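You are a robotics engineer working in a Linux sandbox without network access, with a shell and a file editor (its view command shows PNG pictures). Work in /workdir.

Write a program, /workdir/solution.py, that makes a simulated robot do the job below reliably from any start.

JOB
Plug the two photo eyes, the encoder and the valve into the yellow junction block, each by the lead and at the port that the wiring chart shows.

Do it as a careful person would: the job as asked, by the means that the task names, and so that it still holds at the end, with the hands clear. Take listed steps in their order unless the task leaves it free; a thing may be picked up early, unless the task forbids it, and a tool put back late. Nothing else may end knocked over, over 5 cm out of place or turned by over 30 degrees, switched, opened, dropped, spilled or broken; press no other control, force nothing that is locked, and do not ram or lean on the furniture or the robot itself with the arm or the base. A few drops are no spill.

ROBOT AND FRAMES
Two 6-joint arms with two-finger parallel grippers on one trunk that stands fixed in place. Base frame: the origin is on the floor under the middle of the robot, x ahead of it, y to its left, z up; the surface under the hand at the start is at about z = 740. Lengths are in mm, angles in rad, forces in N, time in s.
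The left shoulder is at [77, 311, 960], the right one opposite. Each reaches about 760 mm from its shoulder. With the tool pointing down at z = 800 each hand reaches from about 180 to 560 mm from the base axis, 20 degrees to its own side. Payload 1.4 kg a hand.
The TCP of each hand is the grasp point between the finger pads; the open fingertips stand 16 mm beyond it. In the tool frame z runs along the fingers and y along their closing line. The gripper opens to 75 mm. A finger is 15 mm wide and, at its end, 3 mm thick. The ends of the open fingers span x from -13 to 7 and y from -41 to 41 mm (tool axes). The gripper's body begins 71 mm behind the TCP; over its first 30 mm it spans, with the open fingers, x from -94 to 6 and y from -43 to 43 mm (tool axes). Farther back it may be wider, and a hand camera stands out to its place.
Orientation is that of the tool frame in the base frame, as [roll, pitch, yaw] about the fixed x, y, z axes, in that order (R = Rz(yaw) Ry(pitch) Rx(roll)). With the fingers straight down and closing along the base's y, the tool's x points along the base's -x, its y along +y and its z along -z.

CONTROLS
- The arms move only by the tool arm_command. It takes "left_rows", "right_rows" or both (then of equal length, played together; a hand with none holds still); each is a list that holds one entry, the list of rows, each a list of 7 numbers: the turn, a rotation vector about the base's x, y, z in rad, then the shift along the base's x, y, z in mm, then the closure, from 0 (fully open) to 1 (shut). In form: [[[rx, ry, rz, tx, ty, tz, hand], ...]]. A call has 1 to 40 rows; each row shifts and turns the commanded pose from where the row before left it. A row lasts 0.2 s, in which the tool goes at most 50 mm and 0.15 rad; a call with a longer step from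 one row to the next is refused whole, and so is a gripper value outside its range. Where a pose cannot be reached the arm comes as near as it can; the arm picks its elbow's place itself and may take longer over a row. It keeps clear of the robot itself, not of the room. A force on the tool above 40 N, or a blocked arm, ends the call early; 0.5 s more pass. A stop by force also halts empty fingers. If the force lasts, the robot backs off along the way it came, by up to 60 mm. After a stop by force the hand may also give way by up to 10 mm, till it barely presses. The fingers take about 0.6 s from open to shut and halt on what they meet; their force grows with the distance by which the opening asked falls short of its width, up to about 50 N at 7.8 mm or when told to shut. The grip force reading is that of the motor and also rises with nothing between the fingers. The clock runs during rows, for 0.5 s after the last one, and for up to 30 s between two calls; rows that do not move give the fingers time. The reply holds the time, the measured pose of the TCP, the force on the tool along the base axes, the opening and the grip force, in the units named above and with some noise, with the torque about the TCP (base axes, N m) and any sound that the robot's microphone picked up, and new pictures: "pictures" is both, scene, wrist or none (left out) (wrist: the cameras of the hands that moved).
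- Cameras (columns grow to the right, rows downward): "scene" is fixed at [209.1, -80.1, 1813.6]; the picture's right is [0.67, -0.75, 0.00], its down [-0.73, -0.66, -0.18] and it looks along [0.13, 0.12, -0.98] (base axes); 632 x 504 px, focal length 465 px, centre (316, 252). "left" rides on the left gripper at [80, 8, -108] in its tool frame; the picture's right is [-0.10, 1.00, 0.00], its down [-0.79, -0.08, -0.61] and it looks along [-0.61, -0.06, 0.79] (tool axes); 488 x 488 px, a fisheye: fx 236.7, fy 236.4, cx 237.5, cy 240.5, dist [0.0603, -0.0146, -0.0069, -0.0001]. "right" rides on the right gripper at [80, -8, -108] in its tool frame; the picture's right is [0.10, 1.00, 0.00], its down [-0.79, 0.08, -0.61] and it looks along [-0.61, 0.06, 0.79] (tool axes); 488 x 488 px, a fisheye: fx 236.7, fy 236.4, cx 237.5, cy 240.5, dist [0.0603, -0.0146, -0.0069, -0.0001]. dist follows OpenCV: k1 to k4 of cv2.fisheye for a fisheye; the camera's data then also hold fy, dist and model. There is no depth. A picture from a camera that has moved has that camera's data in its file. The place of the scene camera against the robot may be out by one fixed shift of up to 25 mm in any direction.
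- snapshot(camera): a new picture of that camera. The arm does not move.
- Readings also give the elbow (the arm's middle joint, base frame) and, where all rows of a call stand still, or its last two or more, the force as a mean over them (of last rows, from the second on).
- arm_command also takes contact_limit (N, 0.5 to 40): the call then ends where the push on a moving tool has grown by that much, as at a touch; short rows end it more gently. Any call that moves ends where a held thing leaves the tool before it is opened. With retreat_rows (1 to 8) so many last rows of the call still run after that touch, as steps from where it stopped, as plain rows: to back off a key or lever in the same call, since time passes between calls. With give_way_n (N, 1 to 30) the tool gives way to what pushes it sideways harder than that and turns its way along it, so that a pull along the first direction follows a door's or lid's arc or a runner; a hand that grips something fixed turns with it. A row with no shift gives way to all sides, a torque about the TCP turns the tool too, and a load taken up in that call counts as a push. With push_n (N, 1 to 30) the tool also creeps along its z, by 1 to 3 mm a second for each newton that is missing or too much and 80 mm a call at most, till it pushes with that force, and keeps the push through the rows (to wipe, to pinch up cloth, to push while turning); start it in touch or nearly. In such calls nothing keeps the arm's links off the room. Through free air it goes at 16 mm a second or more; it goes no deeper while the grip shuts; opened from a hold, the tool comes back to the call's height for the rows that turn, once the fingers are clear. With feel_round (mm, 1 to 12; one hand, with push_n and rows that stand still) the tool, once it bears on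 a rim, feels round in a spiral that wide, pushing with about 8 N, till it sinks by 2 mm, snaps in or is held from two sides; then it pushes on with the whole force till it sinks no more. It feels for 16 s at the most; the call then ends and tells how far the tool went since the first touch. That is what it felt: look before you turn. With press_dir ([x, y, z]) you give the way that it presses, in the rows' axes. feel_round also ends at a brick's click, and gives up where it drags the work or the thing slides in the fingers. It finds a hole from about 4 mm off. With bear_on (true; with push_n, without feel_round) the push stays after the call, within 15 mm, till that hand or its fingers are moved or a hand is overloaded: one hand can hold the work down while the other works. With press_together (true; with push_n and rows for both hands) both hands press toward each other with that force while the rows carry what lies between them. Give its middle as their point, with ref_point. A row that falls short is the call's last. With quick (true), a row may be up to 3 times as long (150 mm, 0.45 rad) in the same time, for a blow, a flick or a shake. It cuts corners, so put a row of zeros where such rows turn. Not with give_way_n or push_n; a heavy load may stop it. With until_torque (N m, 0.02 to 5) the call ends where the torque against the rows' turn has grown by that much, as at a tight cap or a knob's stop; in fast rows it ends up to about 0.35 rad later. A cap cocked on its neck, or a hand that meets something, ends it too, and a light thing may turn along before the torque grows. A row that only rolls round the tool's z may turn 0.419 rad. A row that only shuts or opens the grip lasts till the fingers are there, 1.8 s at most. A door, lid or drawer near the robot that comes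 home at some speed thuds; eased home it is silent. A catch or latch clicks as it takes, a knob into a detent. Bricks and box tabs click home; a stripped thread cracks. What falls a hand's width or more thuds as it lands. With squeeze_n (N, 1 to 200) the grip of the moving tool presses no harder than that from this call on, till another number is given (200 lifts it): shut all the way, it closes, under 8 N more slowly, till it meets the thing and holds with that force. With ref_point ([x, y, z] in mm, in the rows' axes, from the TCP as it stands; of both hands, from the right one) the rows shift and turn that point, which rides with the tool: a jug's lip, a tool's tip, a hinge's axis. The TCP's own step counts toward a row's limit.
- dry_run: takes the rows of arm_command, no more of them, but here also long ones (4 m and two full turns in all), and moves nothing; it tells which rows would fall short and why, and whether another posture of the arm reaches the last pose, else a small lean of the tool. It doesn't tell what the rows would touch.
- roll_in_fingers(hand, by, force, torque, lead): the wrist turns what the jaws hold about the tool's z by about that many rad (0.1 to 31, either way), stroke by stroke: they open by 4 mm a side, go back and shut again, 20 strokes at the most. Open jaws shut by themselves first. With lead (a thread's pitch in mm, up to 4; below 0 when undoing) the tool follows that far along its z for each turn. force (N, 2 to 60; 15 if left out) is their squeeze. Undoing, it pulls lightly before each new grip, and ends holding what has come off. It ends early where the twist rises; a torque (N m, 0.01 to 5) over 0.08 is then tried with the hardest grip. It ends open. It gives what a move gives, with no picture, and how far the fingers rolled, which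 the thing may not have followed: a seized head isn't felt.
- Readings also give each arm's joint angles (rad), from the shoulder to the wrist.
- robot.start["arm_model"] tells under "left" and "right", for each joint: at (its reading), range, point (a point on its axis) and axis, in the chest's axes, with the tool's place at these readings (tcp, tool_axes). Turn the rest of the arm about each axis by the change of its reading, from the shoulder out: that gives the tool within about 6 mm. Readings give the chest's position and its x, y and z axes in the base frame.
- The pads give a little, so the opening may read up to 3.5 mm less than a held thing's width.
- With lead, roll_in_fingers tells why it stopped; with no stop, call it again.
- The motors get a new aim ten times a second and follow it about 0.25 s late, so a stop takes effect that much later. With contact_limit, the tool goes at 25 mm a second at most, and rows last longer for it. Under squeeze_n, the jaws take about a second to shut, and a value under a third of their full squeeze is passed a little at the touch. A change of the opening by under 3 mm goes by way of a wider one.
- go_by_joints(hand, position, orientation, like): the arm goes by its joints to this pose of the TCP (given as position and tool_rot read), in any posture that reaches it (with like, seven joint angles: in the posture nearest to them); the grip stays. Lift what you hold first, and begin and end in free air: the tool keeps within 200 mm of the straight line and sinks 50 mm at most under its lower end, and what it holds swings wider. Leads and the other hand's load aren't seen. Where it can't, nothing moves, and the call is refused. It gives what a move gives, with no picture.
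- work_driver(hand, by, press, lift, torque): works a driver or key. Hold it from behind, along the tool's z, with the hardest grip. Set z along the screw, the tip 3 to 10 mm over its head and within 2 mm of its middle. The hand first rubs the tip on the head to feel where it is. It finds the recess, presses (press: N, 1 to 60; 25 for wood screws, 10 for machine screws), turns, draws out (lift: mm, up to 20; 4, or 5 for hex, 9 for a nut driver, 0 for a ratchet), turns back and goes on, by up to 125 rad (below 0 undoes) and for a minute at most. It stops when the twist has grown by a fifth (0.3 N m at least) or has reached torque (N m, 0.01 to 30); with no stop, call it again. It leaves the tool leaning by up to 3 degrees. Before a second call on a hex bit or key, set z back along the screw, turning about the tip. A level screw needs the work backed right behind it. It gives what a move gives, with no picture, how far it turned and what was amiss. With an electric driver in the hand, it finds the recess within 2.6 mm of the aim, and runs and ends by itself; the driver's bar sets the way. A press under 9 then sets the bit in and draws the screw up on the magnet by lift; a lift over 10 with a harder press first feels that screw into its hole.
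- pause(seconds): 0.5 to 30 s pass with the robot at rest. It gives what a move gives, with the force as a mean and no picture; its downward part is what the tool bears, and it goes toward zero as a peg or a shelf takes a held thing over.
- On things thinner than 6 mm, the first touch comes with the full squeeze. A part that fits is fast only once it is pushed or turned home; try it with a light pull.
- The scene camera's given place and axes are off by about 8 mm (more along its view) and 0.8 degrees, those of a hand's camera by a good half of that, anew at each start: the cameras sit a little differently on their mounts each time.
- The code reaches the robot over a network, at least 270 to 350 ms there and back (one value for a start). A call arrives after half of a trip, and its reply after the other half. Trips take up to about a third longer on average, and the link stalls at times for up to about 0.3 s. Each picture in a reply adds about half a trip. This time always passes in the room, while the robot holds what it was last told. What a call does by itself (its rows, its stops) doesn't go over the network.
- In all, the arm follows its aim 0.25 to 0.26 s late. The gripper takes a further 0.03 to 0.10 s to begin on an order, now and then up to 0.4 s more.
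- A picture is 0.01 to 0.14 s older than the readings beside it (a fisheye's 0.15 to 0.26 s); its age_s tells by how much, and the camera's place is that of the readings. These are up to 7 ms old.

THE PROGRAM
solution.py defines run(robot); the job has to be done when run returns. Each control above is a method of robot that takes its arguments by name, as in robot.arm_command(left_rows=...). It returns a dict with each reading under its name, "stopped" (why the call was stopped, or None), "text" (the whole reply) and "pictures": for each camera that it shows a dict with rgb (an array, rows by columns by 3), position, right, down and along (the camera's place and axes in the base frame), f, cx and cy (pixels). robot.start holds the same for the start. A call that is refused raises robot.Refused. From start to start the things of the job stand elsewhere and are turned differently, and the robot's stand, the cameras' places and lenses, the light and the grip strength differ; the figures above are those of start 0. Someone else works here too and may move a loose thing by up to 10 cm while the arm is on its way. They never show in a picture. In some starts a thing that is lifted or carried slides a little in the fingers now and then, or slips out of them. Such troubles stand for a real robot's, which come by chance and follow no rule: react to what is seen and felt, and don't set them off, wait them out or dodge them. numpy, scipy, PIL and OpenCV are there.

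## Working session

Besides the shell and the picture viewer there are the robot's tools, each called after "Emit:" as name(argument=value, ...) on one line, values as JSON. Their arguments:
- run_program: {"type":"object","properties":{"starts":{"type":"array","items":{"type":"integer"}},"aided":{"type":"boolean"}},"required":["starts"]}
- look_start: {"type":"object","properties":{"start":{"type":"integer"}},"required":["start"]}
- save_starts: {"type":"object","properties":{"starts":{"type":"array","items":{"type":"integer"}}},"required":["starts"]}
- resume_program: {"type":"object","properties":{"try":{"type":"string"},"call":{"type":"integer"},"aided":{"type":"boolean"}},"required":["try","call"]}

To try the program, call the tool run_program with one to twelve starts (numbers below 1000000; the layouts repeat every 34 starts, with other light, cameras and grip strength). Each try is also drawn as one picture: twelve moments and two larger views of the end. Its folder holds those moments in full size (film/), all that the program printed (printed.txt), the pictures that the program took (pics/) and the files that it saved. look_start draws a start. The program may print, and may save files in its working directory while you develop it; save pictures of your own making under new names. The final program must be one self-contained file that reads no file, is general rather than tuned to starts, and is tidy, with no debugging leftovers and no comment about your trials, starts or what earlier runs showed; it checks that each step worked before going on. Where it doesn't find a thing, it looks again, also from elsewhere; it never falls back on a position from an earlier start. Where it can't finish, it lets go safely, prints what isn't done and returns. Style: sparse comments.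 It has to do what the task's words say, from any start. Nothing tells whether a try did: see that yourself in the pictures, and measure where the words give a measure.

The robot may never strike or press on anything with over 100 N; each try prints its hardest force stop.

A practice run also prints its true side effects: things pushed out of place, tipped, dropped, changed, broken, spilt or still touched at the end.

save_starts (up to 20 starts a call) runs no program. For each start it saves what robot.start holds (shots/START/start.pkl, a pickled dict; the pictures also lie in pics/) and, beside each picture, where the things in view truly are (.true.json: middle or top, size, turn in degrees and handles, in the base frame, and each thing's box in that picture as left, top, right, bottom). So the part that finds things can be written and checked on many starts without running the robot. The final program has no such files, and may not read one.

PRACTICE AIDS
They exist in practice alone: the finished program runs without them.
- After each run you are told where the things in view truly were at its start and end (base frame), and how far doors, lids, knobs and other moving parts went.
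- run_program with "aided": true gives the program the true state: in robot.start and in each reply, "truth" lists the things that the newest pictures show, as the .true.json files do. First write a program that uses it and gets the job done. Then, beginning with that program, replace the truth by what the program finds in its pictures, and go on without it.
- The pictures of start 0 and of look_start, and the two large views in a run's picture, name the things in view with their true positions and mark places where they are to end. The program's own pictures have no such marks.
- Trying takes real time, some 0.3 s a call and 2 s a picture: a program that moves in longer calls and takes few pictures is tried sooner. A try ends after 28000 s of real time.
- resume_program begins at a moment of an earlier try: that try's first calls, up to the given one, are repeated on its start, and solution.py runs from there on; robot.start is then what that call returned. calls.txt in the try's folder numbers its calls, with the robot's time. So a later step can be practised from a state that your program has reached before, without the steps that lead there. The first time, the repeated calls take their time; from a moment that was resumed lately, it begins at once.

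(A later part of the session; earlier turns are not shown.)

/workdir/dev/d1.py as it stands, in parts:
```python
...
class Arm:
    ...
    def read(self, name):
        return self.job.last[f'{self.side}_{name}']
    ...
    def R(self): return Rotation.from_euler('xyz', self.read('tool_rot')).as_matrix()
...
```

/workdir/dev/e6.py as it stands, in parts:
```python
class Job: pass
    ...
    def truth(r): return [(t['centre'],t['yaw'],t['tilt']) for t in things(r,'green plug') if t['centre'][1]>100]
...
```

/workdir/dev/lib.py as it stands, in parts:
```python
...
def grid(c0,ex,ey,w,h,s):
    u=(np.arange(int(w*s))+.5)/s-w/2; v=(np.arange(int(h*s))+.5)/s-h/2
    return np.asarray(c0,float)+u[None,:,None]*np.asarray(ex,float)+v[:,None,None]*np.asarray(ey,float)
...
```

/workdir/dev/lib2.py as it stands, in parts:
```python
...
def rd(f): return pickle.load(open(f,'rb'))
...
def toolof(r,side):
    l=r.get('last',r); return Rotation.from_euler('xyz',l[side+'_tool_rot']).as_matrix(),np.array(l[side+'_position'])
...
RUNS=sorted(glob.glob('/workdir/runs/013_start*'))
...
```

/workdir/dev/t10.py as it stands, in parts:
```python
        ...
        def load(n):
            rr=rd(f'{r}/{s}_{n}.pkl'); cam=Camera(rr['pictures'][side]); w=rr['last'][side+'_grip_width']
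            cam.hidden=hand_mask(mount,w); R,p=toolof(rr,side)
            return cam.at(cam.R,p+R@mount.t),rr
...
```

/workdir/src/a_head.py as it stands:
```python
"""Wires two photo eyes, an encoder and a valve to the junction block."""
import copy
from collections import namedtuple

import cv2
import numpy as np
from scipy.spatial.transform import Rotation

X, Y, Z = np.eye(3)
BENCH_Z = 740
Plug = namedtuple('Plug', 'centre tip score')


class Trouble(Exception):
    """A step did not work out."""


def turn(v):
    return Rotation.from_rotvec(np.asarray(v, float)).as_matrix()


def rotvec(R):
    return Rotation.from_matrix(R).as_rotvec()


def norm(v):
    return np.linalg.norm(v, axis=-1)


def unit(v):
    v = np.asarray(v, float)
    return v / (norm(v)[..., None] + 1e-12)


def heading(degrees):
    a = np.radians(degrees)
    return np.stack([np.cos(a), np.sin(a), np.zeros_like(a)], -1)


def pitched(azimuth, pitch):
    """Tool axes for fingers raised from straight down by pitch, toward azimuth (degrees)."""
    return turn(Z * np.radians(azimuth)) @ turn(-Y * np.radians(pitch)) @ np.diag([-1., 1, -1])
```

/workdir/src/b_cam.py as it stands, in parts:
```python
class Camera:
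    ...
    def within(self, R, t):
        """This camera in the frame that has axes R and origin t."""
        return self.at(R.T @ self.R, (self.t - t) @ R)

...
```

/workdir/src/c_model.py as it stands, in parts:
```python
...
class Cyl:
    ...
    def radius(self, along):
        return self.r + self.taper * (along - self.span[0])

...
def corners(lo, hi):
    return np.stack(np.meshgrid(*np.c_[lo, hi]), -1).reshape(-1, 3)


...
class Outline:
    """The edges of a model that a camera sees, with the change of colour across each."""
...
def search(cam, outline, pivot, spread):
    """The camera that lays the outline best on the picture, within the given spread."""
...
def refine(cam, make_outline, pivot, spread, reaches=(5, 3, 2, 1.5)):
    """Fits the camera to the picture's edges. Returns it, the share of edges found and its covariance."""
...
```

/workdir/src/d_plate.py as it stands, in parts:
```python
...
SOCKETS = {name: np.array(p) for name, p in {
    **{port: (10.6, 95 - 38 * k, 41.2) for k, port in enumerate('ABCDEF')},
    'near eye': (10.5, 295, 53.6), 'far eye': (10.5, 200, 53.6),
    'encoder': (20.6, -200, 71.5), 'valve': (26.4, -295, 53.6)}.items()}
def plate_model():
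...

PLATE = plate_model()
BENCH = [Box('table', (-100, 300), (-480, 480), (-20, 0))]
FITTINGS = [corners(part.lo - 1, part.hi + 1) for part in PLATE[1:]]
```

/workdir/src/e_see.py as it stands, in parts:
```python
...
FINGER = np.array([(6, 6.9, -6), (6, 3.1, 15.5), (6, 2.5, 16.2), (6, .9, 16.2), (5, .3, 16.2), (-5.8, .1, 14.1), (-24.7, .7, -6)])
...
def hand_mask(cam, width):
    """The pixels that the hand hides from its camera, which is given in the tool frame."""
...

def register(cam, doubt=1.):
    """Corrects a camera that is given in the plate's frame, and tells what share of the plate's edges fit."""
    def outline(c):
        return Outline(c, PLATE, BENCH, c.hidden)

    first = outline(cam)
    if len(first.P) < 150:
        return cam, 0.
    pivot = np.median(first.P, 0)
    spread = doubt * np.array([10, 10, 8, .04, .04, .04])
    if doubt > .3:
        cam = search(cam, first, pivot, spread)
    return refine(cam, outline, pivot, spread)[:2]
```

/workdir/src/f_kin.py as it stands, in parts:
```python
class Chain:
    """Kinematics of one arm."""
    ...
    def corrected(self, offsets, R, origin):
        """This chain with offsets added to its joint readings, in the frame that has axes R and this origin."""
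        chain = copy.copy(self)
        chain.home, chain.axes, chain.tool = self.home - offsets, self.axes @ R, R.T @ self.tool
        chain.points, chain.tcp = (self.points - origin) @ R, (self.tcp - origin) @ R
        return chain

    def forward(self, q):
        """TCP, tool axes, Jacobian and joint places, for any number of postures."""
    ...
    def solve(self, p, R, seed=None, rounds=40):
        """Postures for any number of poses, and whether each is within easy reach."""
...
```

View /workdir/start0/pics/000_scene.png

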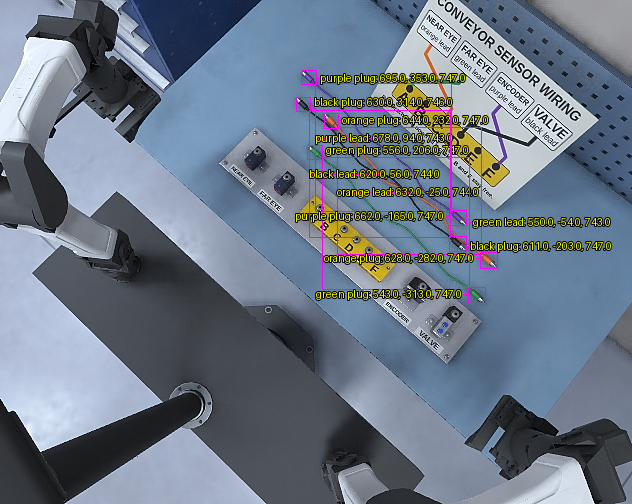

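```bash
cd /workdir; cat dev/e5.py; echo ------; cat dev/plate0.py | tail -30; echo -----; cat dev/t14.py; cat shots/0/pics/*scene*.true.json | head -c 5000
```

```text
class Job: pass
def run(robot):
    job=Job(); job.robot=robot; job.last=robot.start
    import os
    job.start=pickle.load(open('/workdir/shots/0/start.pkl','rb'))
    L=Arm(job,'left'); rng=np.random.default_rng(0)
    ORG=np.array([440,0,740.]); n=[0]
    def truth(r): return [(t['centre'],t['yaw'],t['tilt']) for t in things(r,'green plug') if t['centre'][1]>100]
    def shot():
        r=robot.snapshot(camera='left'); r['last']={k:v for k,v in job.last.items() if k!='pictures'}; save(r,'s%02d'%n[0]); n[0]+=1
        return Cam(r['pictures']['left']),r
    def rep(tag):
        r=job.last; print(tag,L.p,r.get('left_mean force',r['left_force']),r['left_wrist_torque'],r['left_grip_width'],[l for l in r['text'].split('\n') if not l.startswith(('left_','right_','chest','time','left joints','right joints'))])
    R=graspR([0,1,0],57,lean(10))
    c=np.array([553,204,747.]); low=np.array([-6,0,16.])
    L.closure=G(26)
    L.line(np.array([480,230,880]),R)
    L.line(c+[0,0,20]-R@low,R,rest=2)
    L.shift([0,0,-40],speed=2,contact_limit=10,rest=2); rep('touch')
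    L.open_to(0,rest=4); rep('grip'); shot()
    L.shift([0,0,60],speed=15,rest=2); shot()
    sock=SOCKETS['far eye']
    Rp=pose(-10,57)
    tip=np.array([-6,0,9.])+25*np.array([np.sin(1),0,np.cos(1)])
    L.line(ORG+sock+[0,0,50]-Rp@tip,Rp)
    L.line(ORG+sock+[0,0,14]-Rp@tip,Rp,rest=2)
    fix=None
    for it in range(5):
        c0,r=shot(); c=c0.within(np.eye(3),ORG)
        m=gripmask(c); m[165:,220:265]=1
        mk=lambda c:Outline(c,PLATE,BENCH,m); sp=np.array([10,10,8,.04,.04,.04])
        c=search(c,mk(c),sock,sp,rng); c,sh,cov=refine(c,mk,sock,sp)
        d=np.array([np.sin(1),0,np.cos(1)]); Rk=np.c_[np.cross([0,1,0],d),[0,1,0],d]
        k=c0.within(L.R@Rk,L.p+L.R@np.array([-6,0,9.]))
        S=plugmodel('green'); mk=lambda k:Outline(k,S); sp=np.array([4,4,4,.03,.05,.001])
        k=search(k,mk(k),np.zeros(3),sp,rng,600); k,sh2,cov2=refine(k,mk,np.zeros(3),sp)
        Q=c.R@k.R.T; ctr=c.t-Q@k.t; ax=Q[:,2]; e=ctr+25*ax-sock
        print('fit',round(sh,2),round(sh2,2),'ctr',ctr+ORG,'ax',ax,'e',e,'truth',truth(r))
        if it==4: break
        w=np.cross(ax,[0,0,-1.]) if it<2 else np.zeros(3)
        arm=L.R@tip
        L.shift(np.array([0,0,8 if it<1 else 4])-e-np.cross(w,arm),w,rest=2)
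    for k in range(9):
        L.shift([0,0,-2],speed=1,contact_limit=20,rest=3); rep('down'); print('   ',truth(shot()[1]))
        if job.last['stopped']: break
------
        S.append(Box('navy',(p.ex0,p.ex1),(y-p.ey,y+p.ey),(p.ez0,p.ez))); sock(p.esx,y,p.ez,p.esz)
        S+=[Cyl('red',0,(y,z),p.lr,(p.ex0-.8,p.ex0)) for z in (p.l1,p.l2)]
        S.append(Cyl('green',2,(p.led,y),p.led_r,(p.ez,p.ez+.5)))
    y=p.y3
    S+=[Box('steel',(p.nx0,p.nx1),(y-p.ny,y+p.ny),(p.pz,p.nz)),Box('steel',(p.nf,p.nx0),(y-p.ny,y+p.ny),(p.pz,p.nfz)),
        Cyl('black',0,(y,p.dz),p.dr,(p.nx1,p.dx1)),Box('black',(p.ox0,p.ox1),(y-p.oy,y+p.oy),(p.dz,p.oz))]; sock(p.nsx,y,p.oz,p.nsz)
    y=p.y4
    S+=[Box('steel',(p.vx0,p.vx1),(y-p.vy,y+p.vy),(p.pz+2,p.vz)),Box('black',(p.vx1,p.cx1),(y-p.cy,y+p.cy),(p.pz+1,p.cz))]; sock(p.vsx,y,p.cz,p.vsz)
    for x in (p.f1,p.f2): S+=[Cyl('brass',2,(x,y),5.5,(p.vz,p.fz0)),Cyl('blue',2,(x,y),p.fr,(p.fz0,p.fz))]
    return S
TABLE=[Box('table',(-100,300),(-480,480),(-20,0))]
def overlay(cam,o,sc=2,found=None):
    im=cv2.resize(gam(cam.rgb),None,fx=sc,fy=sc,interpolation=cv2.INTER_CUBIC)
    for (u,v),s,w in zip((cam.proj(o.P)+.5)*sc-.5,o.signed,o.weight):
        cv2.circle(im,(int(round(u)),int(round(v))),0 if sc<3 else 1,(255,0,255) if s else (0,255,0),-1)
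    return im
def gripmask(cam):
    m=np.zeros(cam.rgb.shape[:2],np.uint8)
    if cam.k is not None: m[200:,80:430]=1
    return m
PP=dict(tip=25,pin=2.4,nut0=15,nr=7,body0=7,br=6.5,body1=-13,b0=4.3,b1=2.8,end=-25)
def plugmodel(col,p=PP):
    p=type('P',(),p)
    S=[Cyl('steel',2,(0,0),p.pin,(p.nut0,p.tip-2)),Cyl('steel',2,(0,0),p.pin,(p.tip-2,p.tip),1.2),Cyl('steel',2,(0,0),p.nr,(p.body0,p.nut0)),
       Cyl(col,2,(0,0),p.br,(p.body1,p.body0)),Cyl(col,2,(0,0),p.b1,(p.end,p.body1),p.b0)]
    for s in S: s.density=2
    return S
def lying(yaw):
    d=np.array([np.cos(yaw),np.sin(yaw),0]); return np.c_[[0,0,1],np.cross(d,[0,0,1]),d]
UNDER=[Box('table',(-30,-7.1),(-200,200),(-200,200))]
-----
exec(open('/workdir/dev/lib2.py').read())
g=np.stack(np.meshgrid(np.arange(-150,400,3.),np.arange(-600,600,3.),[7.]),-1).reshape(-1,3)
g[(abs(g[:,0])<64)&(abs(g[:,1])<359),2]+=10
for r in RUNS[int(sys.argv[1])::2]:
    C,P,(Rp,o)=worldcams(r,('first','in','out')); cams=[c for k,c in C.items() if k[1]=='first' or (k[1]=='out' and o[0]>420)]
    line=r[-2:]; t0=time.time()
    for col in ('green','orange','purple','black'):
        F=find_plugs([c.without([f@Rp.T+o for f in FITTINGS]) for c in cams] if col=='black' else cams,col,g@Rp.T+o); line+=' '+col[0]+':'
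        for p in F:
            k=min([x for x in P if x[0]==col],key=lambda x:norm(x[1]-p.centre)); e=norm(k[1]-p.centre)
            line+=(' %.2f(%d,%d°)'%(p.score,e,np.degrees(np.arccos(k[2]@p.tip))) if e<35 else ' !%.2f%s'%(p.score,((p.centre-o)@Rp).round()))
    print(line,'%.1fs'%(time.time()-t0),flush=True)
{"time_s": 0.0, "things": [{"name": "orange lead", "centre": [632.0, -25.0, 744.0], "corners": [[629.0, -260.0, 747.0], [629.0, -260.0, 747.0], [641.0, 209.0, 747.0], [641.0, 209.0, 747.0]], "top_z": 748.0, "box": [337, 127, 481, 254]}, {"name": "orange plug", "centre": [644.0, 232.0, 747.0], "size": [14.0, 14.0, 50.0], "yaw": 173.0, "tilt": 90, "foot_top_z": [739.0, 755.0], "box": [324, 113, 338, 128]}, {"name": "orange plug", "centre": [628.0, -282.0, 747.0], "size": [14.0, 14.0, 50.0], "yaw": -1.0, "tilt": 90, "foot_top_z": [740.0, 754.0], "box": [480, 252, 497, 268]}, {"name": "green lead", "centre": [550.0, -54.0, 743.0], "corners": [[544.0, -291.0, 747.0], [544.0, -291.0, 747.0], [555.0, 183.0, 747.0], [555.0, 183.0, 747.0]], "top_z": 747.0, "box": [322, 157, 469, 289]}, {"name": "green plug", "centre": [556.0, 206.0, 747.0], "size": [14.0, 14.0, 50.0], "yaw": -1.0, "tilt": 90, "foot_top_z": [740.0, 754.0], "box": [307, 145, 322, 159]}, {"name": "green plug", "centre": [543.0, -313.0, 747.0], "size": [14.0, 14.0, 50.0], "yaw": 178.0, "tilt": 90, "foot_top_z": [740.0, 754.0], "box": [468, 287, 485, 303]}, {"name": "purple lead", "centre": [678.0, 94.0, 743.0], "corners": [[663.0, -142.0, 747.0], [694.0, 331.0, 747.0], [694.0, 331.0, 747.0], [663.0, -142.0, 747.0]], "top_z": 747.0, "box": [315, 83, 451, 211]}, {"name": "purple plug", "centre": [695.0, 353.0, 747.0], "size": [14.0, 14.0, 50.0], "yaw": 176.0, "tilt": 90, "foot_top_z": [740.0, 754.0], "box":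 [301, 70, 316, 84]}, {"name": "purple plug", "centre": [662.0, -165.0, 747.0], "size": [14.0, 14.0, 50.0], "yaw": -3.0, "tilt": 90, "foot_top_z": [740.0, 754.0], "box": [450, 210, 466, 225]}, {"name": "black lead", "centre": [620.0, 56.0, 744.0], "corners": [[612.0, -180.0, 747.0], [612.0, -180.0, 747.0], [628.0, 292.0, 746.0], [628.0, 292.0, 746.0]], "top_z": 747.0, "box": [309, 110, 450, 237]}, {"name": "black plug", "centre": [630.0, 314.0, 746.0], "size": [14.0, 14.0, 50.0], "yaw": -5.0, "tilt": 90, "foot_top_z": [737.0, 756.0], "box": [296, 97, 310, 111]}, {"name": "black plug", "centre": [611.0, -203.0, 747.0], "size": [14.0, 14.0, 50.0], "yaw": -180.0, "tilt": 89, "foot_top_z": [737.0, 756.0], "box": [449, 236, 466, 251]}]}
```

```bash
cd /workdir; cat dev/e6.py; cat dev/t13.py | head -60; ls runs/011_start0 runs/013_start38; cat runs/011_start0/calls.txt | tail -30
```

```text
class Job: pass
STIFF=np.array([250,250,300,11,11,11.])
def run(robot):
    job=Job(); job.robot=robot; job.last=robot.start
    job.start=pickle.load(open('/workdir/shots/0/start.pkl','rb'))
    n=[0]
    def truth(r): return [(t['centre'],t['yaw'],t['tilt']) for t in things(r,'green plug') if t['centre'][1]>100]
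    def shot():
        r=robot.snapshot(camera='left'); r['last']={k:v for k,v in job.last.items() if k!='pictures'}; save(r,'s%02d'%n[0]); n[0]+=1
        return truth(r)[0]
    L=Arm(job,'left'); L.closure=1
    for off in [(2,0),(3.5,0),(5,0),(-2,0),(-3.5,0),(-5,0),(0,2),(0,3.5),(0,5),(0,-3)]:
        for k in range(2):
            c=np.array(shot()[0]); L.shift(np.array([450.3+off[0],200+off[1],822])-c,rest=2)
        t0=shot()
        q0=L.q; p0,Rr=L.kin.fk(q0); last=[p0,Rr]
        def push(dz,f,nrows=6):
            q,_=L.kin.ik(p0+[0,0,-dz],Rr,q0)
            J=L.kin.fk(q,True)[2]
            p,R=L.kin.fk(q+J[2]*-f/1000/STIFF)
            d=np.r_[logr(R@last[1].T),p-last[0]]; last[:]=p,R
            L.send([d/nrows]*nrows,rest=3)
        push(5,2); a=(L.p-p0,job.last['left_mean force'],shot())
        push(7,6); print(off,t0,'|',*a,'|',L.p-p0,job.last['left_mean force'],shot())
        push(0,0)
exec(open('/workdir/dev/lib2.py').read())
sol=rd('dev/sol.pkl'); ims=[]
for r in RUNS:
    T=rd(r+'/truth.pkl'); x=sol[r]; Rp=turn(Z*x[2]); o=np.array([x[0],x[1],740.])
    ch=[t for t in T if 'chart' in t['name']]
    print(r[-2:],[((np.array(t['centre'])-o)@Rp,t['yaw']-np.degrees(x[2]).round(),t['size']) for t in ch[:1]],{t['name'] for t in T if 'plug' not in t['name'] and 'lead' not in t['name']})
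    C,P,pl=worldcams(r,('first',))
    g=np.stack(np.meshgrid(np.arange(520,-520,-2.),np.arange(420,-200,-2.),[0]),-1)[:,:,0][...,[1,0,2]]@Rp.T+o
    a,b=[(sample(C[s,'first'].image,C[s,'first'].project(g)),sample(C[s,'first'].hidden,C[s,'first'].project(g))==0) for s in 'lr']
    left=np.arange(520)[None]<260; use=(left&a[1])|~b[1]
    im=gam(np.where(use[...,None],a[0],b[0])); 
    for xx in (100,200,300): im[(420-xx)//2,::4]=(255,0,0)
    ims.append(im)
wr('a',tile(ims,3))
runs/011_start0:
calls.txt
film
film.png
pics
printed.txt
s00.pkl
s01.pkl
s02.pkl
s03.pkl
s04.pkl
s05.pkl
s06.pkl
s07.pkl
s08.pkl
s09.pkl
s10.pkl
s11.pkl
s12.pkl
s13.pkl
s14.pkl
s15.pkl
s16.pkl
s17.pkl
s18.pkl
solution.py

runs/013_start38:
calls.txt
film
film.png
l_black.pkl
l_first.pkl
l_green.pkl
l_in.pkl
l_orange.pkl
l_out.pkl
l_purple.pkl
l_w0.pkl
l_w26.pkl
pics
printed.txt
r_black.pkl
r_first.pkl
r_green.pkl
r_in.pkl
r_orange.pkl
r_out.pkl
r_purple.pkl
r_w0.pkl
r_w26.pkl
solution.py
start.pkl
truth.pkl
26 52.2 s arm_command
27 52.6 s snapshot
28 55.0 s arm_command
29 55.3 s snapshot
30 57.6 s arm_command
31 58.0 s snapshot
32 60.2 s arm_command
33 60.6 s snapshot
34 62.8 s arm_command
35 63.1 s snapshot
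36 65.4 s arm_command
37 65.8 s snapshot
38 68.0 s arm_command
39 68.3 s snapshot
40 70.6 s arm_command
41 70.9 s snapshot
42 73.1 s arm_command
43 73.5 s snapshot
44 75.7 s arm_command
45 76.0 s snapshot
46 78.3 s arm_command
47 78.7 s snapshot
48 80.9 s arm_command
49 81.3 s snapshot
50 83.5 s arm_command
51 83.9 s snapshot
52 85.9 s arm_command
53 86.3 s snapshot
54 88.5 s arm_command
55 88.8 s snapshot
```

```bash
cd /workdir; df -h . | tail -1; ls runs/013_start38/pics | head -8; head -12 runs/013_start38/calls.txt; du -sh runs/013_start38/pics; cat > dev/t15.py <<'E'
exec(open('/workdir/dev/lib2.py').read())
r=RUNS[0]; st=rd(r+'/start.pkl'); K=Chain(st,'left')
print(K.low,K.high,K.home); print(K.forward(K.home)[3], K.forward(K.home)[0])
for n in ('first','in','out','green','black','purple'):
    d=rd(f'{r}/l_{n}.pkl'); l=d['last']; p,R=K.forward(np.array(l['left_joint angles'])[K.real])[:2]; R2,p2=toolof(d,'left')
    print(n,p-p2,np.degrees(rotvec(R@R2.T)))
print(l['text']); print(l.keys())
E
OMP_NUM_THREADS=1 python3 dev/t15.py; grep -h -i "heard" runs/011_start0/printed.txt | head -3
```

```text
/dev/vda        252G  2.1G   80G   3% /
000_left.json
000_left.png
000_right.json
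000_right.png
000_scene.json
000_scene.png
002_left.json
002_left.png
1 2.5 s arm_command
2 2.8 s snapshot
3 4.9 s arm_command
4 5.2 s snapshot
5 7.2 s arm_command
6 7.5 s snapshot
7 9.8 s arm_command
8 10.1 s snapshot
9 12.7 s arm_command
10 13.0 s snapshot
11 17.9 s arm_command
12 18.3 s snapshot
6.2M	runs/013_start38/pics
[-2.48 -1.44  0.5  -1.44  0.13 -1.96] [2.92 1.96 2.95 1.38 3.01 1.96] [-0.45  0.1   1.75  1.29  1.58 -0.44]
[[  60.22  299.78  919.2 ]
 [  78.22  308.37  960.1 ]
 [ 102.23  319.86 1222.8 ]
 [ 329.57  428.57 1212.8 ]
 [ 365.18  445.65 1138.8 ]
 [ 329.37  428.87 1103.5 ]] [284.97 429.49 972.6 ]
first [-0.04 -0.4   0.06] [ 0.   0.  -0.1]
in [ 0.33 -0.33  0.49] [-0.   -0.14  0.06]
out [ 0.02 -0.78 -0.11] [-0.02  0.01 -0.08]
green [0.43 0.08 0.64] [-0.03 -0.04  0.03]
black [ 0.31 -0.78  0.3 ] [ 0.01  0.01 -0.08]
purple [ 0.23 -0.13  0.09] [ 0.07 -0.   -0.12]
time_s: 23.9
left_position: [645.2, 99.9, 814.0]
left_tool_rot: [-2.185, -0.36, -2.028]
left_force: [-0.2, 0.4, 0.7]
left_mean force: [-0.83, -0.1, 0.23]
left_wrist_torque: [-0.03, 0.04, -0.01]
left_grip_width: 25.9
left_gripper_force: 0.0
left_joint angles: [0.145, 1.042, 0.0, 1.457, -0.281, 1.11, 1.677]
left_elbow: [304.2, 263.8, 1093.1]
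right_position: [232.8, -494.5, 974.4]
right_tool_rot: [-3.131, -0.002, 3.138]
right_force: [0.4, 0.6, 0.0]
right_mean force: [0.28, 0.28, 0.09]
right_wrist_torque: [-0.05, 0.02, -0.01]
right_grip_width: 75.0
right_gripper_force: 0.0
right_joint angles: [-0.726, 0.07, 0.0, 1.777, 1.292, 1.58, -0.723]
right_elbow: [87.2, -326.9, 1221.8]
left joints allow a turn about the tool's z of: [3.84, -0.349]
chest position: [0.1, -0.2, 960.1]
chest axes: [[1.0, 0.0, 0.0], [0.0, 1.0, 0.0], [0.0, 0.0, 1.0]]
dict_keys(['stopped', 'text', 'time_s', 'left_position', 'left_tool_rot', 'left_force', 'left_mean force', 'left_wrist_torque', 'left_grip_width', 'left_gripper_force', 'left_joint angles', 'left_elbow', 'right_position', 'right_tool_rot', 'right_force', 'right_mean force', 'right_wrist_torque', 'right_grip_width', 'right_gripper_force', 'right_joint angles', 'right_elbow', "left joints allow a turn about the tool's z of", 'chest position', 'chest axes', 'truth'])
dz 10 f 15 [435.9 206.4 798.8] [ 0.59  2.23 -0.02] [6.42, -1.82, 7.53] [-0.06, -0.27, 0.01] 11.8 ['heard: snap']
```

View /workdir/runs/011_start0/film.png

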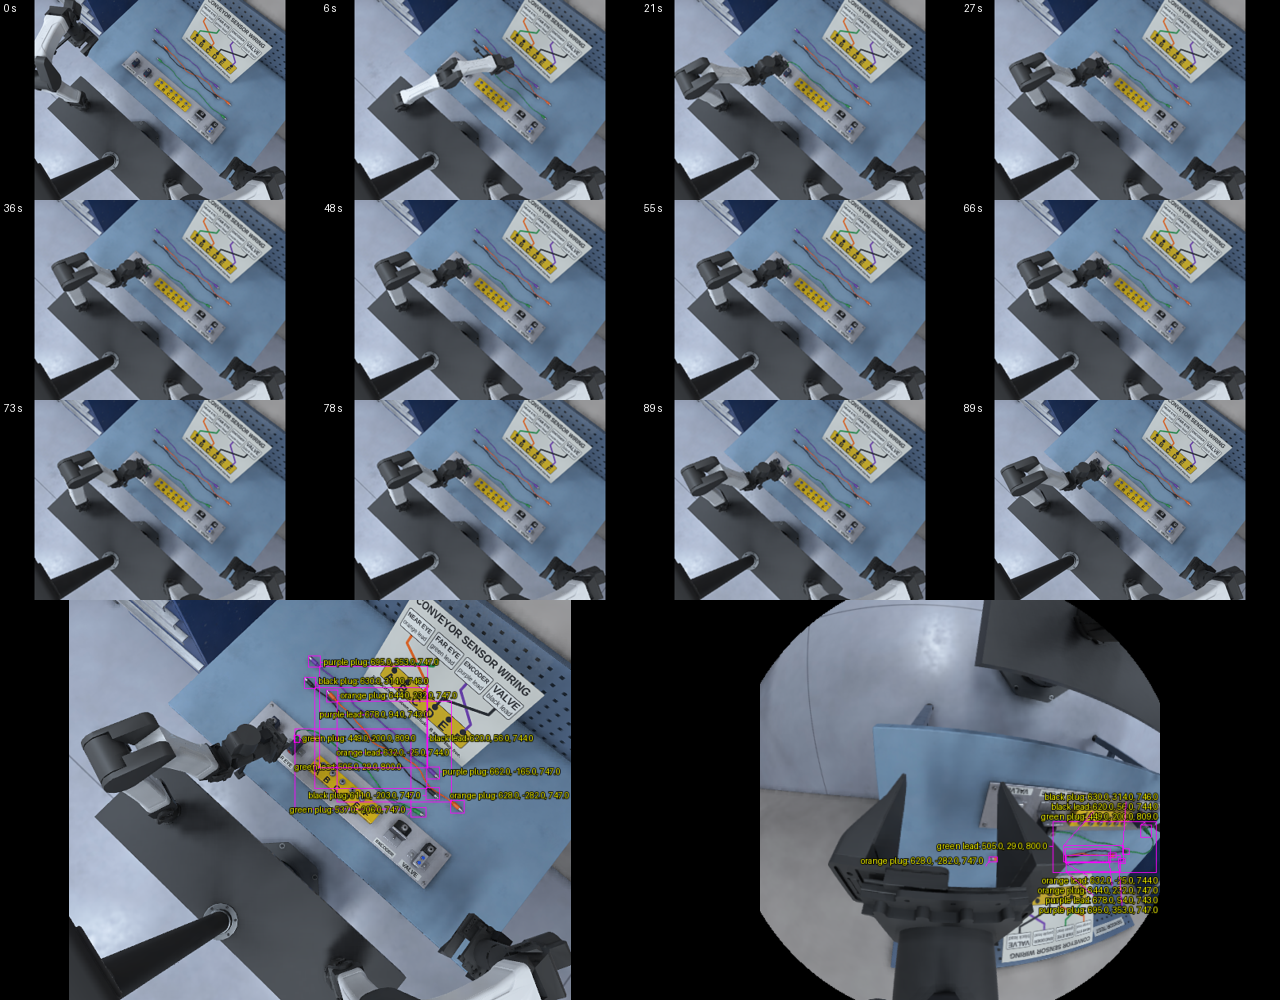

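```bash
cd /workdir; python3 - <<'E'
import re
p='src/d_plate.py'; s=open(p).read()
s=s.replace('''PLATE = plate_model()
''','''def plug_model(colour, centre=(0, 0, 0)):
    """A plug standing on its pin."""
    at, z = centre[:2], centre[2]
    parts = [Cyl('steel', 2, at, 1.2, (z - 25, z - 23), 2.4), Cyl('steel', 2, at, 2.4, (z - 23, z - 15)), Cyl('steel', 2, at, 7, (z - 15, z - 7)),
             Cyl(colour, 2, at, 6.5, (z - 7, z + 13)), Cyl(colour, 2, at, 4.3, (z + 13, z + 25), 2.8)]
    for part in parts:
        part.density = 2
    return parts


PLATE = plate_model()
''')
open(p,'w').write(s)
p='src/e_see.py'; s=open(p).read()
s=s.replace("def register(cam, doubt=1.):","def register(cam, solids, doubt):").replace("return Outline(c, PLATE, BENCH, c.hidden)","return Outline(c, solids, BENCH, c.hidden)")
s+='''def plug_axes(tip, side):
    """Axes of a plug's model: z toward the cable, y toward the given side."""
    x = unit(np.cross(tip, side))
    return np.stack([x, np.cross(x, tip), -tip], -1)


def plug_corners(plug, cable=0):
    return plug.centre + corners((-9, -9, -27), (9, 9, 27 + cable)) @ plug_axes(plug.tip, Y + .01 * X).T


def fit_held(cam, colour, guess, doubt):
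    """The plug between the fingers, in the camera's frame of reference (the tool's)."""
    axes, solids = plug_axes(guess.tip, Y), plug_model(colour)
    spread = np.array([1, 1.5, 4, .04, .02, .001]) * doubt
    seen = cam.within(axes, guess.centre)
    seen = search(seen, Outline(seen, solids), np.zeros(3), spread)
    seen, share, _ = refine(seen, lambda c: Outline(c, solids), np.zeros(3), spread, (2, 1.5))
    axes = cam.R @ seen.R.T
    return Plug(cam.t - axes @ seen.t, -axes[:, 2], share)


'''
open(p,'w').write(s)
E
cat > src/g_arm.py <<'E'
STIFFNESS = np.array([250, 250, 300, 11, 11, 11]) * 1e3  # of the joints, N mm / rad
HIGH = 170


def hand_balls(width):
    """Balls that fill the hand: x, y, z in the tool frame and radius. The first two are the fingertips."""
    finger = [(0, 2, 11, 5), (-2, 3.5, -2, 6), (-16, 3.5, -4, 5), (-2, 7, -22, 8), (-30, 7, -22, 7), (-8, 12, -50, 12), (-48, 12, -50, 12)]
    fingers = [(x, side * (y + width / 2), z, r) for x, y, z, r in finger for side in (1, -1)]
    body = [(-44 + 40 * x, 36 * y, z, 10) for x, y, _ in heading(np.arange(0, 360, 30.)) for z in (-80, -110, -145)]
    return np.array(fingers + body + [(80, 0, -108, 28), (40, 0, -115, 22), (-44, 0, -190, 45)])


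def place_balls(p, R, width):
    balls = hand_balls(width)
    return p[..., None, :] + balls[:, :3] @ R.swapaxes(-1, -2), balls[:, 3]


class Arm:
    """One arm. Poses are in the plate's frame as soon as that is known."""

    def __init__(self, robot, side):
        self.robot, self.side, self.sign = robot, side, 1 if side == 'left' else -1
        self.reply, self.heard, self.width = robot.start, '', 75
        self.chain = self.true = Chain(robot.start, side)
        self.eye = Camera(robot.start['pictures'][side]).within(*self.reading[::-1])
        self.rest = self.chain.solve(np.array([260, 462. * self.sign, 975]), pitched(0, 0))[0]
        self.sightings = []

    def read(self, name):
        return self.reply[f'{self.side}_{name}']

    @property
    def reading(self):
        return np.array(self.read('position')), Rotation.from_euler('xyz', self.read('tool_rot')).as_matrix()

    @property
    def q(self):
        q = np.array(self.read('joint angles'))[self.chain.real]
        (p, R), (at, axes, J, _) = self.reading, self.chain.forward(q)
        weight = np.array([1, 1, 1, 200, 200, 200.])
        return q + np.linalg.lstsq(J * weight[:, None], np.r_[p - at, rotvec(R @ axes.T)] * weight, 1e-2)[0]

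    @property
    def pose(self):
        return self.true.forward(self.q)[:2]

    def send(self, steps, **options):
        rows = [[*map(float, step), 1 - self.width / 75] for step in steps]
        for k in range(0, len(rows), 40):
            self.reply = self.robot.arm_command(**{self.side + '_rows': [rows[k:k + 40]]}, **options)
            count_call(self)  # dev
            self.heard += ' '.join(line for line in self.reply['text'].splitlines() if line.startswith('heard'))
            if self.reply['stopped']:
                raise Trouble(f'the {self.side} arm stopped: {self.reply["stopped"]}')

    def grip(self, width):
        self.width = width
        self.send(np.zeros((3, 6)))

    def play(self, path, speed=45, start=None, **options):
        """Moves through the postures, counted from the given one or from where the arm stands."""
        path = np.vstack([self.q if start is None else start, *path])
        fine = np.vstack([np.linspace(a, b, 20, endpoint=False) for a, b in zip(path, path[1:])] + [path[-1]])
        p, R = self.chain.forward(fine)[:2]
        cost = np.max([norm(np.diff(p, axis=0)) / speed, norm(rotvec(R[1:] @ R[:-1].swapaxes(1, 2))) / .003 / speed,
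                       np.abs(np.diff(fine, axis=0)).max(1) / .13], 0)
        total = np.r_[0, np.cumsum(cost + 1e-9)]
        at = np.linspace(0, total[-1], int(total[-1]) + 2)
        p, R = self.chain.forward(np.stack([np.interp(at, total, joint) for joint in fine.T], -1))[:2]
        self.send(np.c_[rotvec(R[1:] @ R[:-1].swapaxes(1, 2)), np.diff(p, axis=0)], **options)

    def straight(self, p, R):
        """Postures along a straight line to the pose."""
        at, axes = self.pose
        share = np.linspace(0, 1, 2 + int(norm(p - at) / 25))[1:, None]
        return self.true.solve(at + share * (p - at), turn(share * rotvec(R @ axes.T)) @ axes, self.q)[0]

    def line(self, p, R, speed=20, **options):
        self.play(self.straight(p, R), speed, **options)

    def shift(self, by, speed=20):
        p, R = self.pose
        self.line(p + by, R, speed)

    def travel(self, goal, speed=45):
        """Goes to a posture by way of free air."""
        ends = np.array([self.q, goal])
        p, R = self.true.forward(ends)[:2]
        centres, radii = place_balls(p, R, self.width)
        rise = np.maximum(HIGH - (centres[..., 2] - radii).min(1), 0)
        self.play([*self.true.solve(p + rise[:, None] * Z, R, ends)[0], goal], speed)

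    def loaded(self, q, force):
        """The posture to ask for so that the soft arm stands at q and presses with this force."""
        return q + force @ self.true.forward(q)[2][:3] / STIFFNESS

    def look(self):
        self.send(np.zeros((1, 6)), pictures='wrist')
        cam = Camera(self.reply['pictures'][self.side]).at(self.eye.R, self.eye.t)
        cam.hidden = hand_mask(cam, max(self.read('grip_width'), 0))
        p, R = self.pose
        return cam.at(R @ self.eye.R, p + R @ self.eye.t)

    def tool(self, cam):
        """The pose of the tool that carries this camera."""
        R = cam.R @ self.eye.R.T
        return cam.t - R @ self.eye.t, R


def calibrate(arms, guess):
    """Fits the plate's place and turn and the joints' offsets to all sightings of the plate."""
    def chains(x):
        return [arm.chain.corrected(offsets, turn(Z * x[3]), x[:3]) for arm, offsets in zip(arms, x[4:].reshape(2, 6))]

    def misfit(x):
        parts = [[(x[2] - BENCH_Z) / 2], x[4:] / .03]
        for arm, chain in zip(arms, chains(x)):
            if arm.sightings:
                q, p, R = map(np.array, zip(*arm.sightings))
                at, axes = chain.forward(q)[:2]
                parts += [(at - p).ravel() / 2, rotvec(axes @ R.swapaxes(1, 2)).ravel() / .01]
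        return np.concatenate(parts)

    x = least_squares(misfit, guess, loss='soft_l1', f_scale=2, x_scale=np.r_[np.ones(3), np.full(13, .003)], max_nfev=12).x
    for arm, chain in zip(arms, chains(x)):
        arm.true = chain
    return x


E
sed -i 's/^from scipy.spatial.transform import Rotation/from scipy.optimize import least_squares\nfrom scipy.spatial.transform import Rotation/' src/a_head.py
cat > src/h_plan.py <<'E'
PAD = np.array([-2., 0, 9])  # where a held plug's axis crosses the pads
SLANT = 57  # degrees between the fingers and a plug that is to go into a socket
SEAT = 15  # height of a seated plug's centre over its socket
Grasp = namedtuple('Grasp', 'arm slant flip lean cost', defaults=[0])


def grasp_pose(centre, tip, slant, flip, lean):
    """TCP, tool axes and the way out for holding a lying plug. The fingers stand at slant to the plug,
    with the camera on the tip's side if flip is 1, and the hand leans about the plug's axis."""
    slant, flip, lean = np.radians(slant)[..., None], np.asarray(flip)[..., None], np.radians(lean)[..., None]
    side = unit(np.cross(Z, tip))
    down = np.cross(side, tip) * np.cos(lean) + side * np.sin(lean)
    x, z = np.sin(slant) * flip * tip - np.cos(slant) * down, np.cos(slant) * flip * tip + np.sin(slant) * down
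    R = np.stack([x, np.cross(z, x), z], -1)
    reach = (((FINGER - PAD) @ R.swapaxes(-1, -2)) * down[..., None, :]).sum(-1).max(-1, keepdims=True)
    depth = (6.7 - 8 * np.abs(np.sin(lean))) / np.cos(lean)
    return centre - 4.5 * tip - R @ PAD + (depth - reach) * down, R, unit(R @ unit([82, 0, -117]) - down)


def combine(*values):
    return [grid.ravel() for grid in np.meshgrid(*values, indexing='ij')]


class Room:
    """What the hands must keep clear of."""

    def __init__(self):
        self.seated = {}

    @property
    def solids(self):
        return PLATE + [part for name, colour in self.seated.items() for part in plug_model(colour, SOCKETS[name] + SEAT * Z)[2:]]

    def stalks(self):
        """Lowest and highest corner of each seated plug with the stiff part of its cable."""
        return [(SOCKETS[name] - [9, 9, 0], SOCKETS[name] + [9, 9, 60]) for name in self.seated]

    def distance(self, P):
        lo, hi = np.array([(part.lo, part.hi) for part in PLATE if part.mat != MATS.index('hole')] + self.stalks()).swapaxes(0, 1)
        return norm(np.maximum(np.maximum(lo - P[..., None, :], P[..., None, :] - hi), 0)).min(-1)

    def clearance(self, p, R, width):
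        centres, radii = place_balls(p, R, width)
        gaps = self.distance(centres) - radii
        gaps[..., :6] += 8
        gaps[..., 6:] = np.minimum(gaps, centres[..., 2] - radii)[..., 6:]
        return gaps.min(-1)


def stance(room, arm, name):
    """The posture in which an arm holds a plug just over a socket, and its cost; None if out of reach."""
    azimuths = np.arange(-70, 71, 5.)
    R = np.array([pitched(azimuth, SLANT) for azimuth in azimuths])
    p = SOCKETS[name] + (SEAT + 4.5) * Z - R @ PAD
    (low, ok), (q, fine) = (arm.true.solve(p + rise * Z, R) for rise in (0, 50))
    margin = np.minimum(np.minimum(low, q) - arm.true.low, arm.true.high - np.maximum(low, q)).min(1)
    cost = np.abs(azimuths) / 3 + 100 * np.maximum(.25 - margin, 0) + 3 * np.maximum(12 - room.clearance(p, R, 24), 0)
    cost[~(ok & fine)] = np.inf
    k = cost.argmin()
    log('stance', arm.side, name, azimuths[k], cost[k], q[k])  # dev
    return (q[k], cost[k]) if cost[k] < 45 else None


def grasp_costs(room, arm, centre, tip, slant, flip, lean):
    p, R, out = grasp_pose(centre, tip, slant, flip, lean)
    cost = np.abs(lean) + 3 * np.maximum(np.abs(lean) - 25, 0) + 4 * np.maximum(14 - room.clearance(p, R, 22), 0)
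    go = np.flatnonzero(cost < 200)
    q, ok = arm.true.solve(p[go], R[go], rounds=25)
    go, q = go[ok], q[ok]
    ok = arm.true.solve(p[go] + 40 * out[go], R[go], q, 8)[1]
    margin = np.minimum(q - arm.true.low, arm.true.high - q).min(1)
    extra = np.full(len(cost), np.inf)
    extra[go[ok]] = 60 * np.maximum(.1 - margin[ok], 0)
    return cost + extra


def best_grasps(room, arms, plug, slants, flips):
    """The best grasp for each arm, slant and flip, best first."""
    found = []
    for arm in arms:
        slant, flip, lean = combine(slants, flips, np.arange(-55, 56, 5.))
        cost = grasp_costs(room, arm, plug.centre, plug.tip, slant, flip, lean) + np.abs(slant - 75) / 10
        best = cost.reshape(-1, 23).argmin(1) + 23 * np.arange(len(cost) // 23)
        found += [Grasp(arm, slant[k], flip[k], lean[k], cost[k]) for k in best if np.isfinite(cost[k])]
    return sorted(found, key=lambda grasp: grasp.cost)


E
cat > dev/lib3.py <<'E'
exec(open('/workdir/dev/lib2.py').read())
VERB=[0]
def log(*a):
    if VERB[0]: print(*a)
def count_call(*a): pass
def dump(*a,**k): pass
for f in sorted(glob.glob('/workdir/src/[g-y]_*.py')): exec(compile(open(f).read(),f,'exec'))
class Fake:
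    def __init__(s,st): s.start=st
def layout(n):
    """arms in the plate frame and true plugs, from a saved start"""
    st=rd(f'/workdir/shots/{n}/start.pkl'); T={}
    for f in glob.glob(f'/workdir/shots/{n}/pics/*.true.json'):
        for t in json.load(open(f))['things']: T[t['name'],tuple(t['centre'])]=t
    return st,list(T.values())
E
cat dev/t9.py | head -40; python3 - <<'E'
import json,glob
for f in sorted(glob.glob('/workdir/shots/0/pics/*scene*.true.json')):
    for t in json.load(open(f))['things']:
        if 'plug' not in t['name'] and 'lead' not in t['name']: print(t)
E
```

```text
exec(open('/workdir/dev/lib2.py').read())
from scipy.optimize import minimize
def nominal(f):
    c,w=incam(f); s=1 if c.t[1]>0 else -1
    return c.at(c.R,[80,8*s,-108]),w
D=[]
for r in RUNS:
    for s in 'lr':
        a,w=nominal(f'{r}/{s}_first.pkl'); 
        cs=[nominal(f'{r}/{s}_{n}.pkl') for n in ('w26','green','orange','purple','black')]
        D.append((a,w,[c.rgb for c,_ in cs],np.mean([w for _,w in cs]),r,s))
for it in range(3):
    t0=time.time()
    T=[(locate_camera(a,[a.rgb],w),locate_camera(a,p,w2)) for a,w,p,w2,_,_ in D]
    A=np.array([[*t[0][0],t[0][1],*(t[1][0]-t[0][0]),t[1][1]] for t in T]); A[:,:3]-=[d[0].t for d in D]
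    print(time.time()-t0,A.mean(0),A.std(0))
    if it==2: print(A); break
    B=[(d[0].at(d[0].R,t[0][0]),features(d[0].rgb)[...,0],d[1],np.max([features(p)[...,0] for p in d[2]],0),d[3]) for d,t in zip(D,T)]
    def shape(x): return np.array([(x[0],x[1],-6),(6,x[2],15.5),(6,x[2]-.6,x[7]),(6,x[3]+.6,x[7]),(5,x[3],x[7]),(x[4],x[5],x[8]),(x[6],x[9],-6)])
    def cost(x):
        global FINGER; FINGER=shape(x); s=0
        for c,b1,w1,b2,w2 in B:
            for b,w in ((b1,w1),(b2,w2)):
                P=np.vstack([np.linspace(a,e,8) for a,e in zip(FINGER,FINGER[1:])])+Y*w/2; al=np.repeat(np.diff(FINGER,axis=0),8,0)
                P=np.vstack([P,P*[1,-1,1]]); al=unit(np.vstack([al,al*[-1,1,-1]]))
                uv=c.project(P); o=unit(c.project(P+.1*al)-uv)[:,::-1]*[-1,1]
                s-=(np.tanh((sample(b,uv+o)-sample(b,uv-o))/.5)*np.tile(np.repeat([2,.3,.6,.3,1,1],8),2)).mean()
        return s
    x=minimize(cost,[6,7,3.2,0,-5,0,-14,16,16,0] if it==0 else x,method='Powell',options=dict(maxfev=700,xtol=.02)).x; cost(x); print(FINGER)
ims=[]
for (a,w,p,w2,r,s),t in list(zip(D,T))[2:6]:
    c=a.at(a.R,t[0][0])
    for rgb,ww in ((a.rgb,w),(p[0],w2)):
        im=gam(zoom(rgb,150,190,330,260,4),.6)
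        for u,v in (c.project(finger_outline(ww)[0])+.5-[150,190])*4: cv2.circle(im,(int(u),int(v)),1,(255,0,0),-1)
        ims.append(im)
wr('a',tile(ims,2))
```

```bash
cd /workdir; cat > dev/t16.py <<'E'
exec(open('/workdir/dev/lib3.py').read())
sol=rd('dev/sol.pkl')
def setup(r):
    x=sol[r]; Rp=turn(Z*x[2]); o=np.array([x[0],x[1],740.]); rb=Fake(rd(r+'/start.pkl'))
    arms=[Arm(rb,'left'),Arm(rb,'right')]
    for k,a in enumerate(arms): a.true=a.chain.corrected(x[3+6*k:9+6*k],Rp,o)
    T=rd(r+'/truth.pkl'); P=[]
    for col in ('green','orange','purple','black'):
        E=np.array([t for t in T if t['name']==col+' lead'][0]['corners']); seen=[]
        for t in T:
            c=np.array(t['centre'])
            if t['name']==col+' plug' and all(norm(c-u)>20 for u in seen): seen.append(c); P.append((col,Plug((c-o)@Rp,unit((c-E[norm(E-c).argmin()])*[1,1,0])@Rp,1)))
    return arms,P,o
if __name__=='__main__' and len(sys.argv)>1:
  for r in RUNS[int(sys.argv[1])::2]:
    arms,P,o=setup(r); room=Room(); t0=time.time(); line=f'{r[-2:]} {o[:2].round()} '
    for n in ('near eye','far eye','A','C','D','F','encoder','valve'):
        line+=' '+n[:2]+':'+'/'.join('-' if s is None else '%d'%s[1] for s in [stance(room,a,n) for a in arms])
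    line+=' %.1fs\n    '%(time.time()-t0); t0=time.time()
    for col,pl in P:
        f=best_grasps(room,arms,pl,[57],[1]); g=best_grasps(room,arms,pl,[57,70,85,100,115],[1,-1])
        line+=' %s%+d,%+d:'%(col[0],*pl.centre[:2])+'/'.join('%s%d(%d)'%(x.arm.side[0],x.lean,x.cost) for x in f)+('' if f and f[0].cost<25 else '>%s%d,%d,%d(%d)'%(g[0].arm.side[0],*g[0][1:]) if g else '>NONE')
    print(line,'%.1fs'%(time.time()-t0),flush=True)
E
(OMP_NUM_THREADS=1 python3 dev/t16.py 0 > /tmp/o0 2>&1 & OMP_NUM_THREADS=1 python3 dev/t16.py 1 > /tmp/o1 2>&1; wait); cat /tmp/o0 /tmp/o1
```

```text
38 [ 492. -101.]  ne:0/5 fa:0/0 A:0/0 C:0/0 D:0/0 F:5/0 en:-/0 va:-/0 2.0s
     g+95,+190:r-20(54)>l115,1,-5(9) g+177,-314:r35(116)>r85,1,25(26) o+126,+390:l-25(64)>l70,-1,-10(10) o+210,-118:r25(68)>r85,1,25(26) p+243,+201:>l115,1,-40(91) p+257,-318:>r85,1,40(88) b+210,+305:l-50(196)>l85,-1,-30(46) b+138,-208:r30(94)>r85,-1,10(11) 4.1s
40 [485. -96.]  ne:0/3 fa:0/0 A:0/0 C:0/0 D:0/0 F:3/0 en:-/0 va:-/0 1.9s
     g+111,+250:r-40(147)>l70,-1,0(0) g+192,-257:r25(64)>r85,1,20(21) o+211,+353:l-45(173)>l85,-1,-25(26) o+204,-165:r45(174)>r85,-1,25(26) p+246,+142:>l115,1,-45(116) p+218,-376:r40(142)>r115,-1,30(52) b+181,+215:>l70,-1,-20(20) b+124,-291:r0(20) 2.8s
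48 [387. -60.]  ne:7/5 fa:0/0 A:0/0 C:0/0 D:0/0 F:0/0 en:6/7 va:-/6 1.7s
     g+118,+220:l-10(34)>l70,1,0(0) g+105,-299:r0(16) o+159,+366:l-5(24) o+140,-145:l40(146)>r85,1,0(1) p+249,+276:l-30(90)>l85,-1,-15(16) p+197,-240:r15(43)>r70,-1,0(0) b+127,+172:l-30(94)/r-45(173)>l70,-1,0(0) b+201,-341:r0(16) 3.3s
56 [490.  -9.]  ne:0/- fa:0/5 A:0/0 C:0/0 D:0/0 F:0/0 en:8/0 va:-/0 1.4s
     g+101,+264:l-20(54)>l70,-1,-5(5) g+123,-254:r20(54)>r100,1,5(10) o+294,+225:>l115,-1,-50(152) o+193,-281:>r85,-1,20(21) p+230,+347:l-45(174)>l85,1,-35(66) p+261,-165:>r115,1,40(89) b+142,+344:l-20(54)>l70,1,-15(15) b+144,-175:r40(142)>r70,-1,15(15) 3.7s
62 [337. -51.]  ne:11/3 fa:3/0 A:0/0 C:0/0 D:0/0 F:0/3 en:5/11 va:-/12 2.4s
     g+117,+347:l0(16) g+98,-167:r0(16) o+195,+221:l-10(37)>l70,-1,0(0) o+186,-297:r0(16) p+251,+136:l-50(196)/r-50(201)>l70,-1,-5(5) p+233,-382:r0(16) b+101,+271:l0(16) b+137,-241:r0(20) 4.1s
65 [496.  41.]  ne:0/- fa:0/23 A:0/0 C:0/0 D:0/0 F:0/0 en:1/0 va:-/0 2.0s
     g+90,+236:l-15(61)>l85,1,-5(6) g+116,-282:r20(57)>r85,-1,5(6) o+136,+362:l-20(54)>l85,1,-15(16) o+180,-153:>r85,-1,25(26) p+219,+190:>l85,-1,-35(66) p+213,-328:r50(196)>r115,1,25(34) b+131,+229:l-20(54)>l85,1,-10(14) b+156,-285:r30(90)>r85,-1,15(16) 3.8s
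39 [482. -11.]  ne:0/- fa:0/5 A:0/0 C:0/0 D:0/0 F:0/0 en:6/0 va:-/0 2.1s
     g+104,+230:l-25(67)>l70,-1,-5(5) g+133,-288:r15(43)>r100,1,5(7) o+128,+295:>l115,1,0(7) o+216,-209:r50(196)>r115,1,25(29) p+235,+282:>l115,1,-30(53) p+287,-233:>r100,1,45(112) b+189,+382:l-25(68)>l115,-1,-20(24) b+156,-135:l45(174)>r70,-1,10(10) 4.3s
46 [331. -51.]  ne:11/3 fa:3/0 A:0/0 C:0/0 D:0/0 F:0/5 en:5/11 va:-/11 2.2s
     g+109,+251:l0(16) g+105,-267:r0(16) o+159,+353:l0(16) o+195,-164:r0(16) p+238,+247:l-25(68)>l70,-1,0(0) p+298,-264:r25(73)>r85,-1,10(13) b+143,+183:l-10(36)>l70,1,0(0) b+191,-333:r0(16) 3.7s
50 [494.  27.]  ne:0/- fa:0/7 A:0/0 C:0/0 D:0/0 F:0/0 en:5/0 va:-/0 1.5s
     g+108,+229:l-15(44)>l85,-1,0(1) g+79,-288:r15(112)>r85,1,5(28) o+128,+306:l-15(49)>l85,-1,-5(6) o+172,-209:r50(196)>r85,-1,25(26) p+296,+291:>l100,1,-45(112) p+218,-222:>r85,-1,35(66) b+182,+191:l-40(145)>l70,-1,-20(20) b+126,-323:r25(73)>r85,1,15(16) 3.0s
57 [434. -11.]  ne:0/25 fa:0/1 A:0/0 C:0/0 D:0/0 F:0/0 en:3/0 va:-/0 1.6s
     g+91,+262:l-5(44)>l85,1,0(1) g+119,-256:r5(24) o+112,+379:l0(16) o+196,-129:r35(118)>r70,-1,15(15) p+335,+300:>l100,1,-50(148) p+239,-204:>r70,-1,15(18) b+144,+302:l-10(34)>l70,1,-5(5) b+168,-212:r15(47)>r85,1,5(6) 3.0s
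63 [491.  15.]  ne:0/- fa:0/6 A:0/0 C:0/0 D:0/0 F:0/0 en:6/0 va:-/0 1.4s
     g+104,+267:l-10(35)>l70,1,-5(5) g+100,-251:r20(66)>r70,-1,5(5) o+208,+216:l-40(142)>l100,1,-25(27) o+207,-301:>r85,-1,30(46) p+266,+118:>l100,-1,-45(113) p+142,-380:r35(116)>r70,-1,15(15) b+168,+276:l-30(93)>l85,-1,-15(16) b+158,-242:r40(143)>r70,-1,20(20) 2.8s
67 [490.  58.]  ne:0/- fa:0/26 A:0/0 C:0/0 D:0/0 F:0/0 en:0/0 va:27/0 1.2s
     g+93,+203:l-10(58)>l85,-1,0(1) g+100,-315:r15(54)>r70,-1,5(5) o+143,+379:l-20(54)>l70,1,-15(15) o+191,-138:l45(172)>r85,-1,30(46) p+256,+238:>l85,1,-40(87) p+225,-280:>r115,1,30(49) b+141,+301:l-15(43)>l70,1,-10(10) b+119,-217:r40(142)>r70,-1,10(10) 2.9s
```

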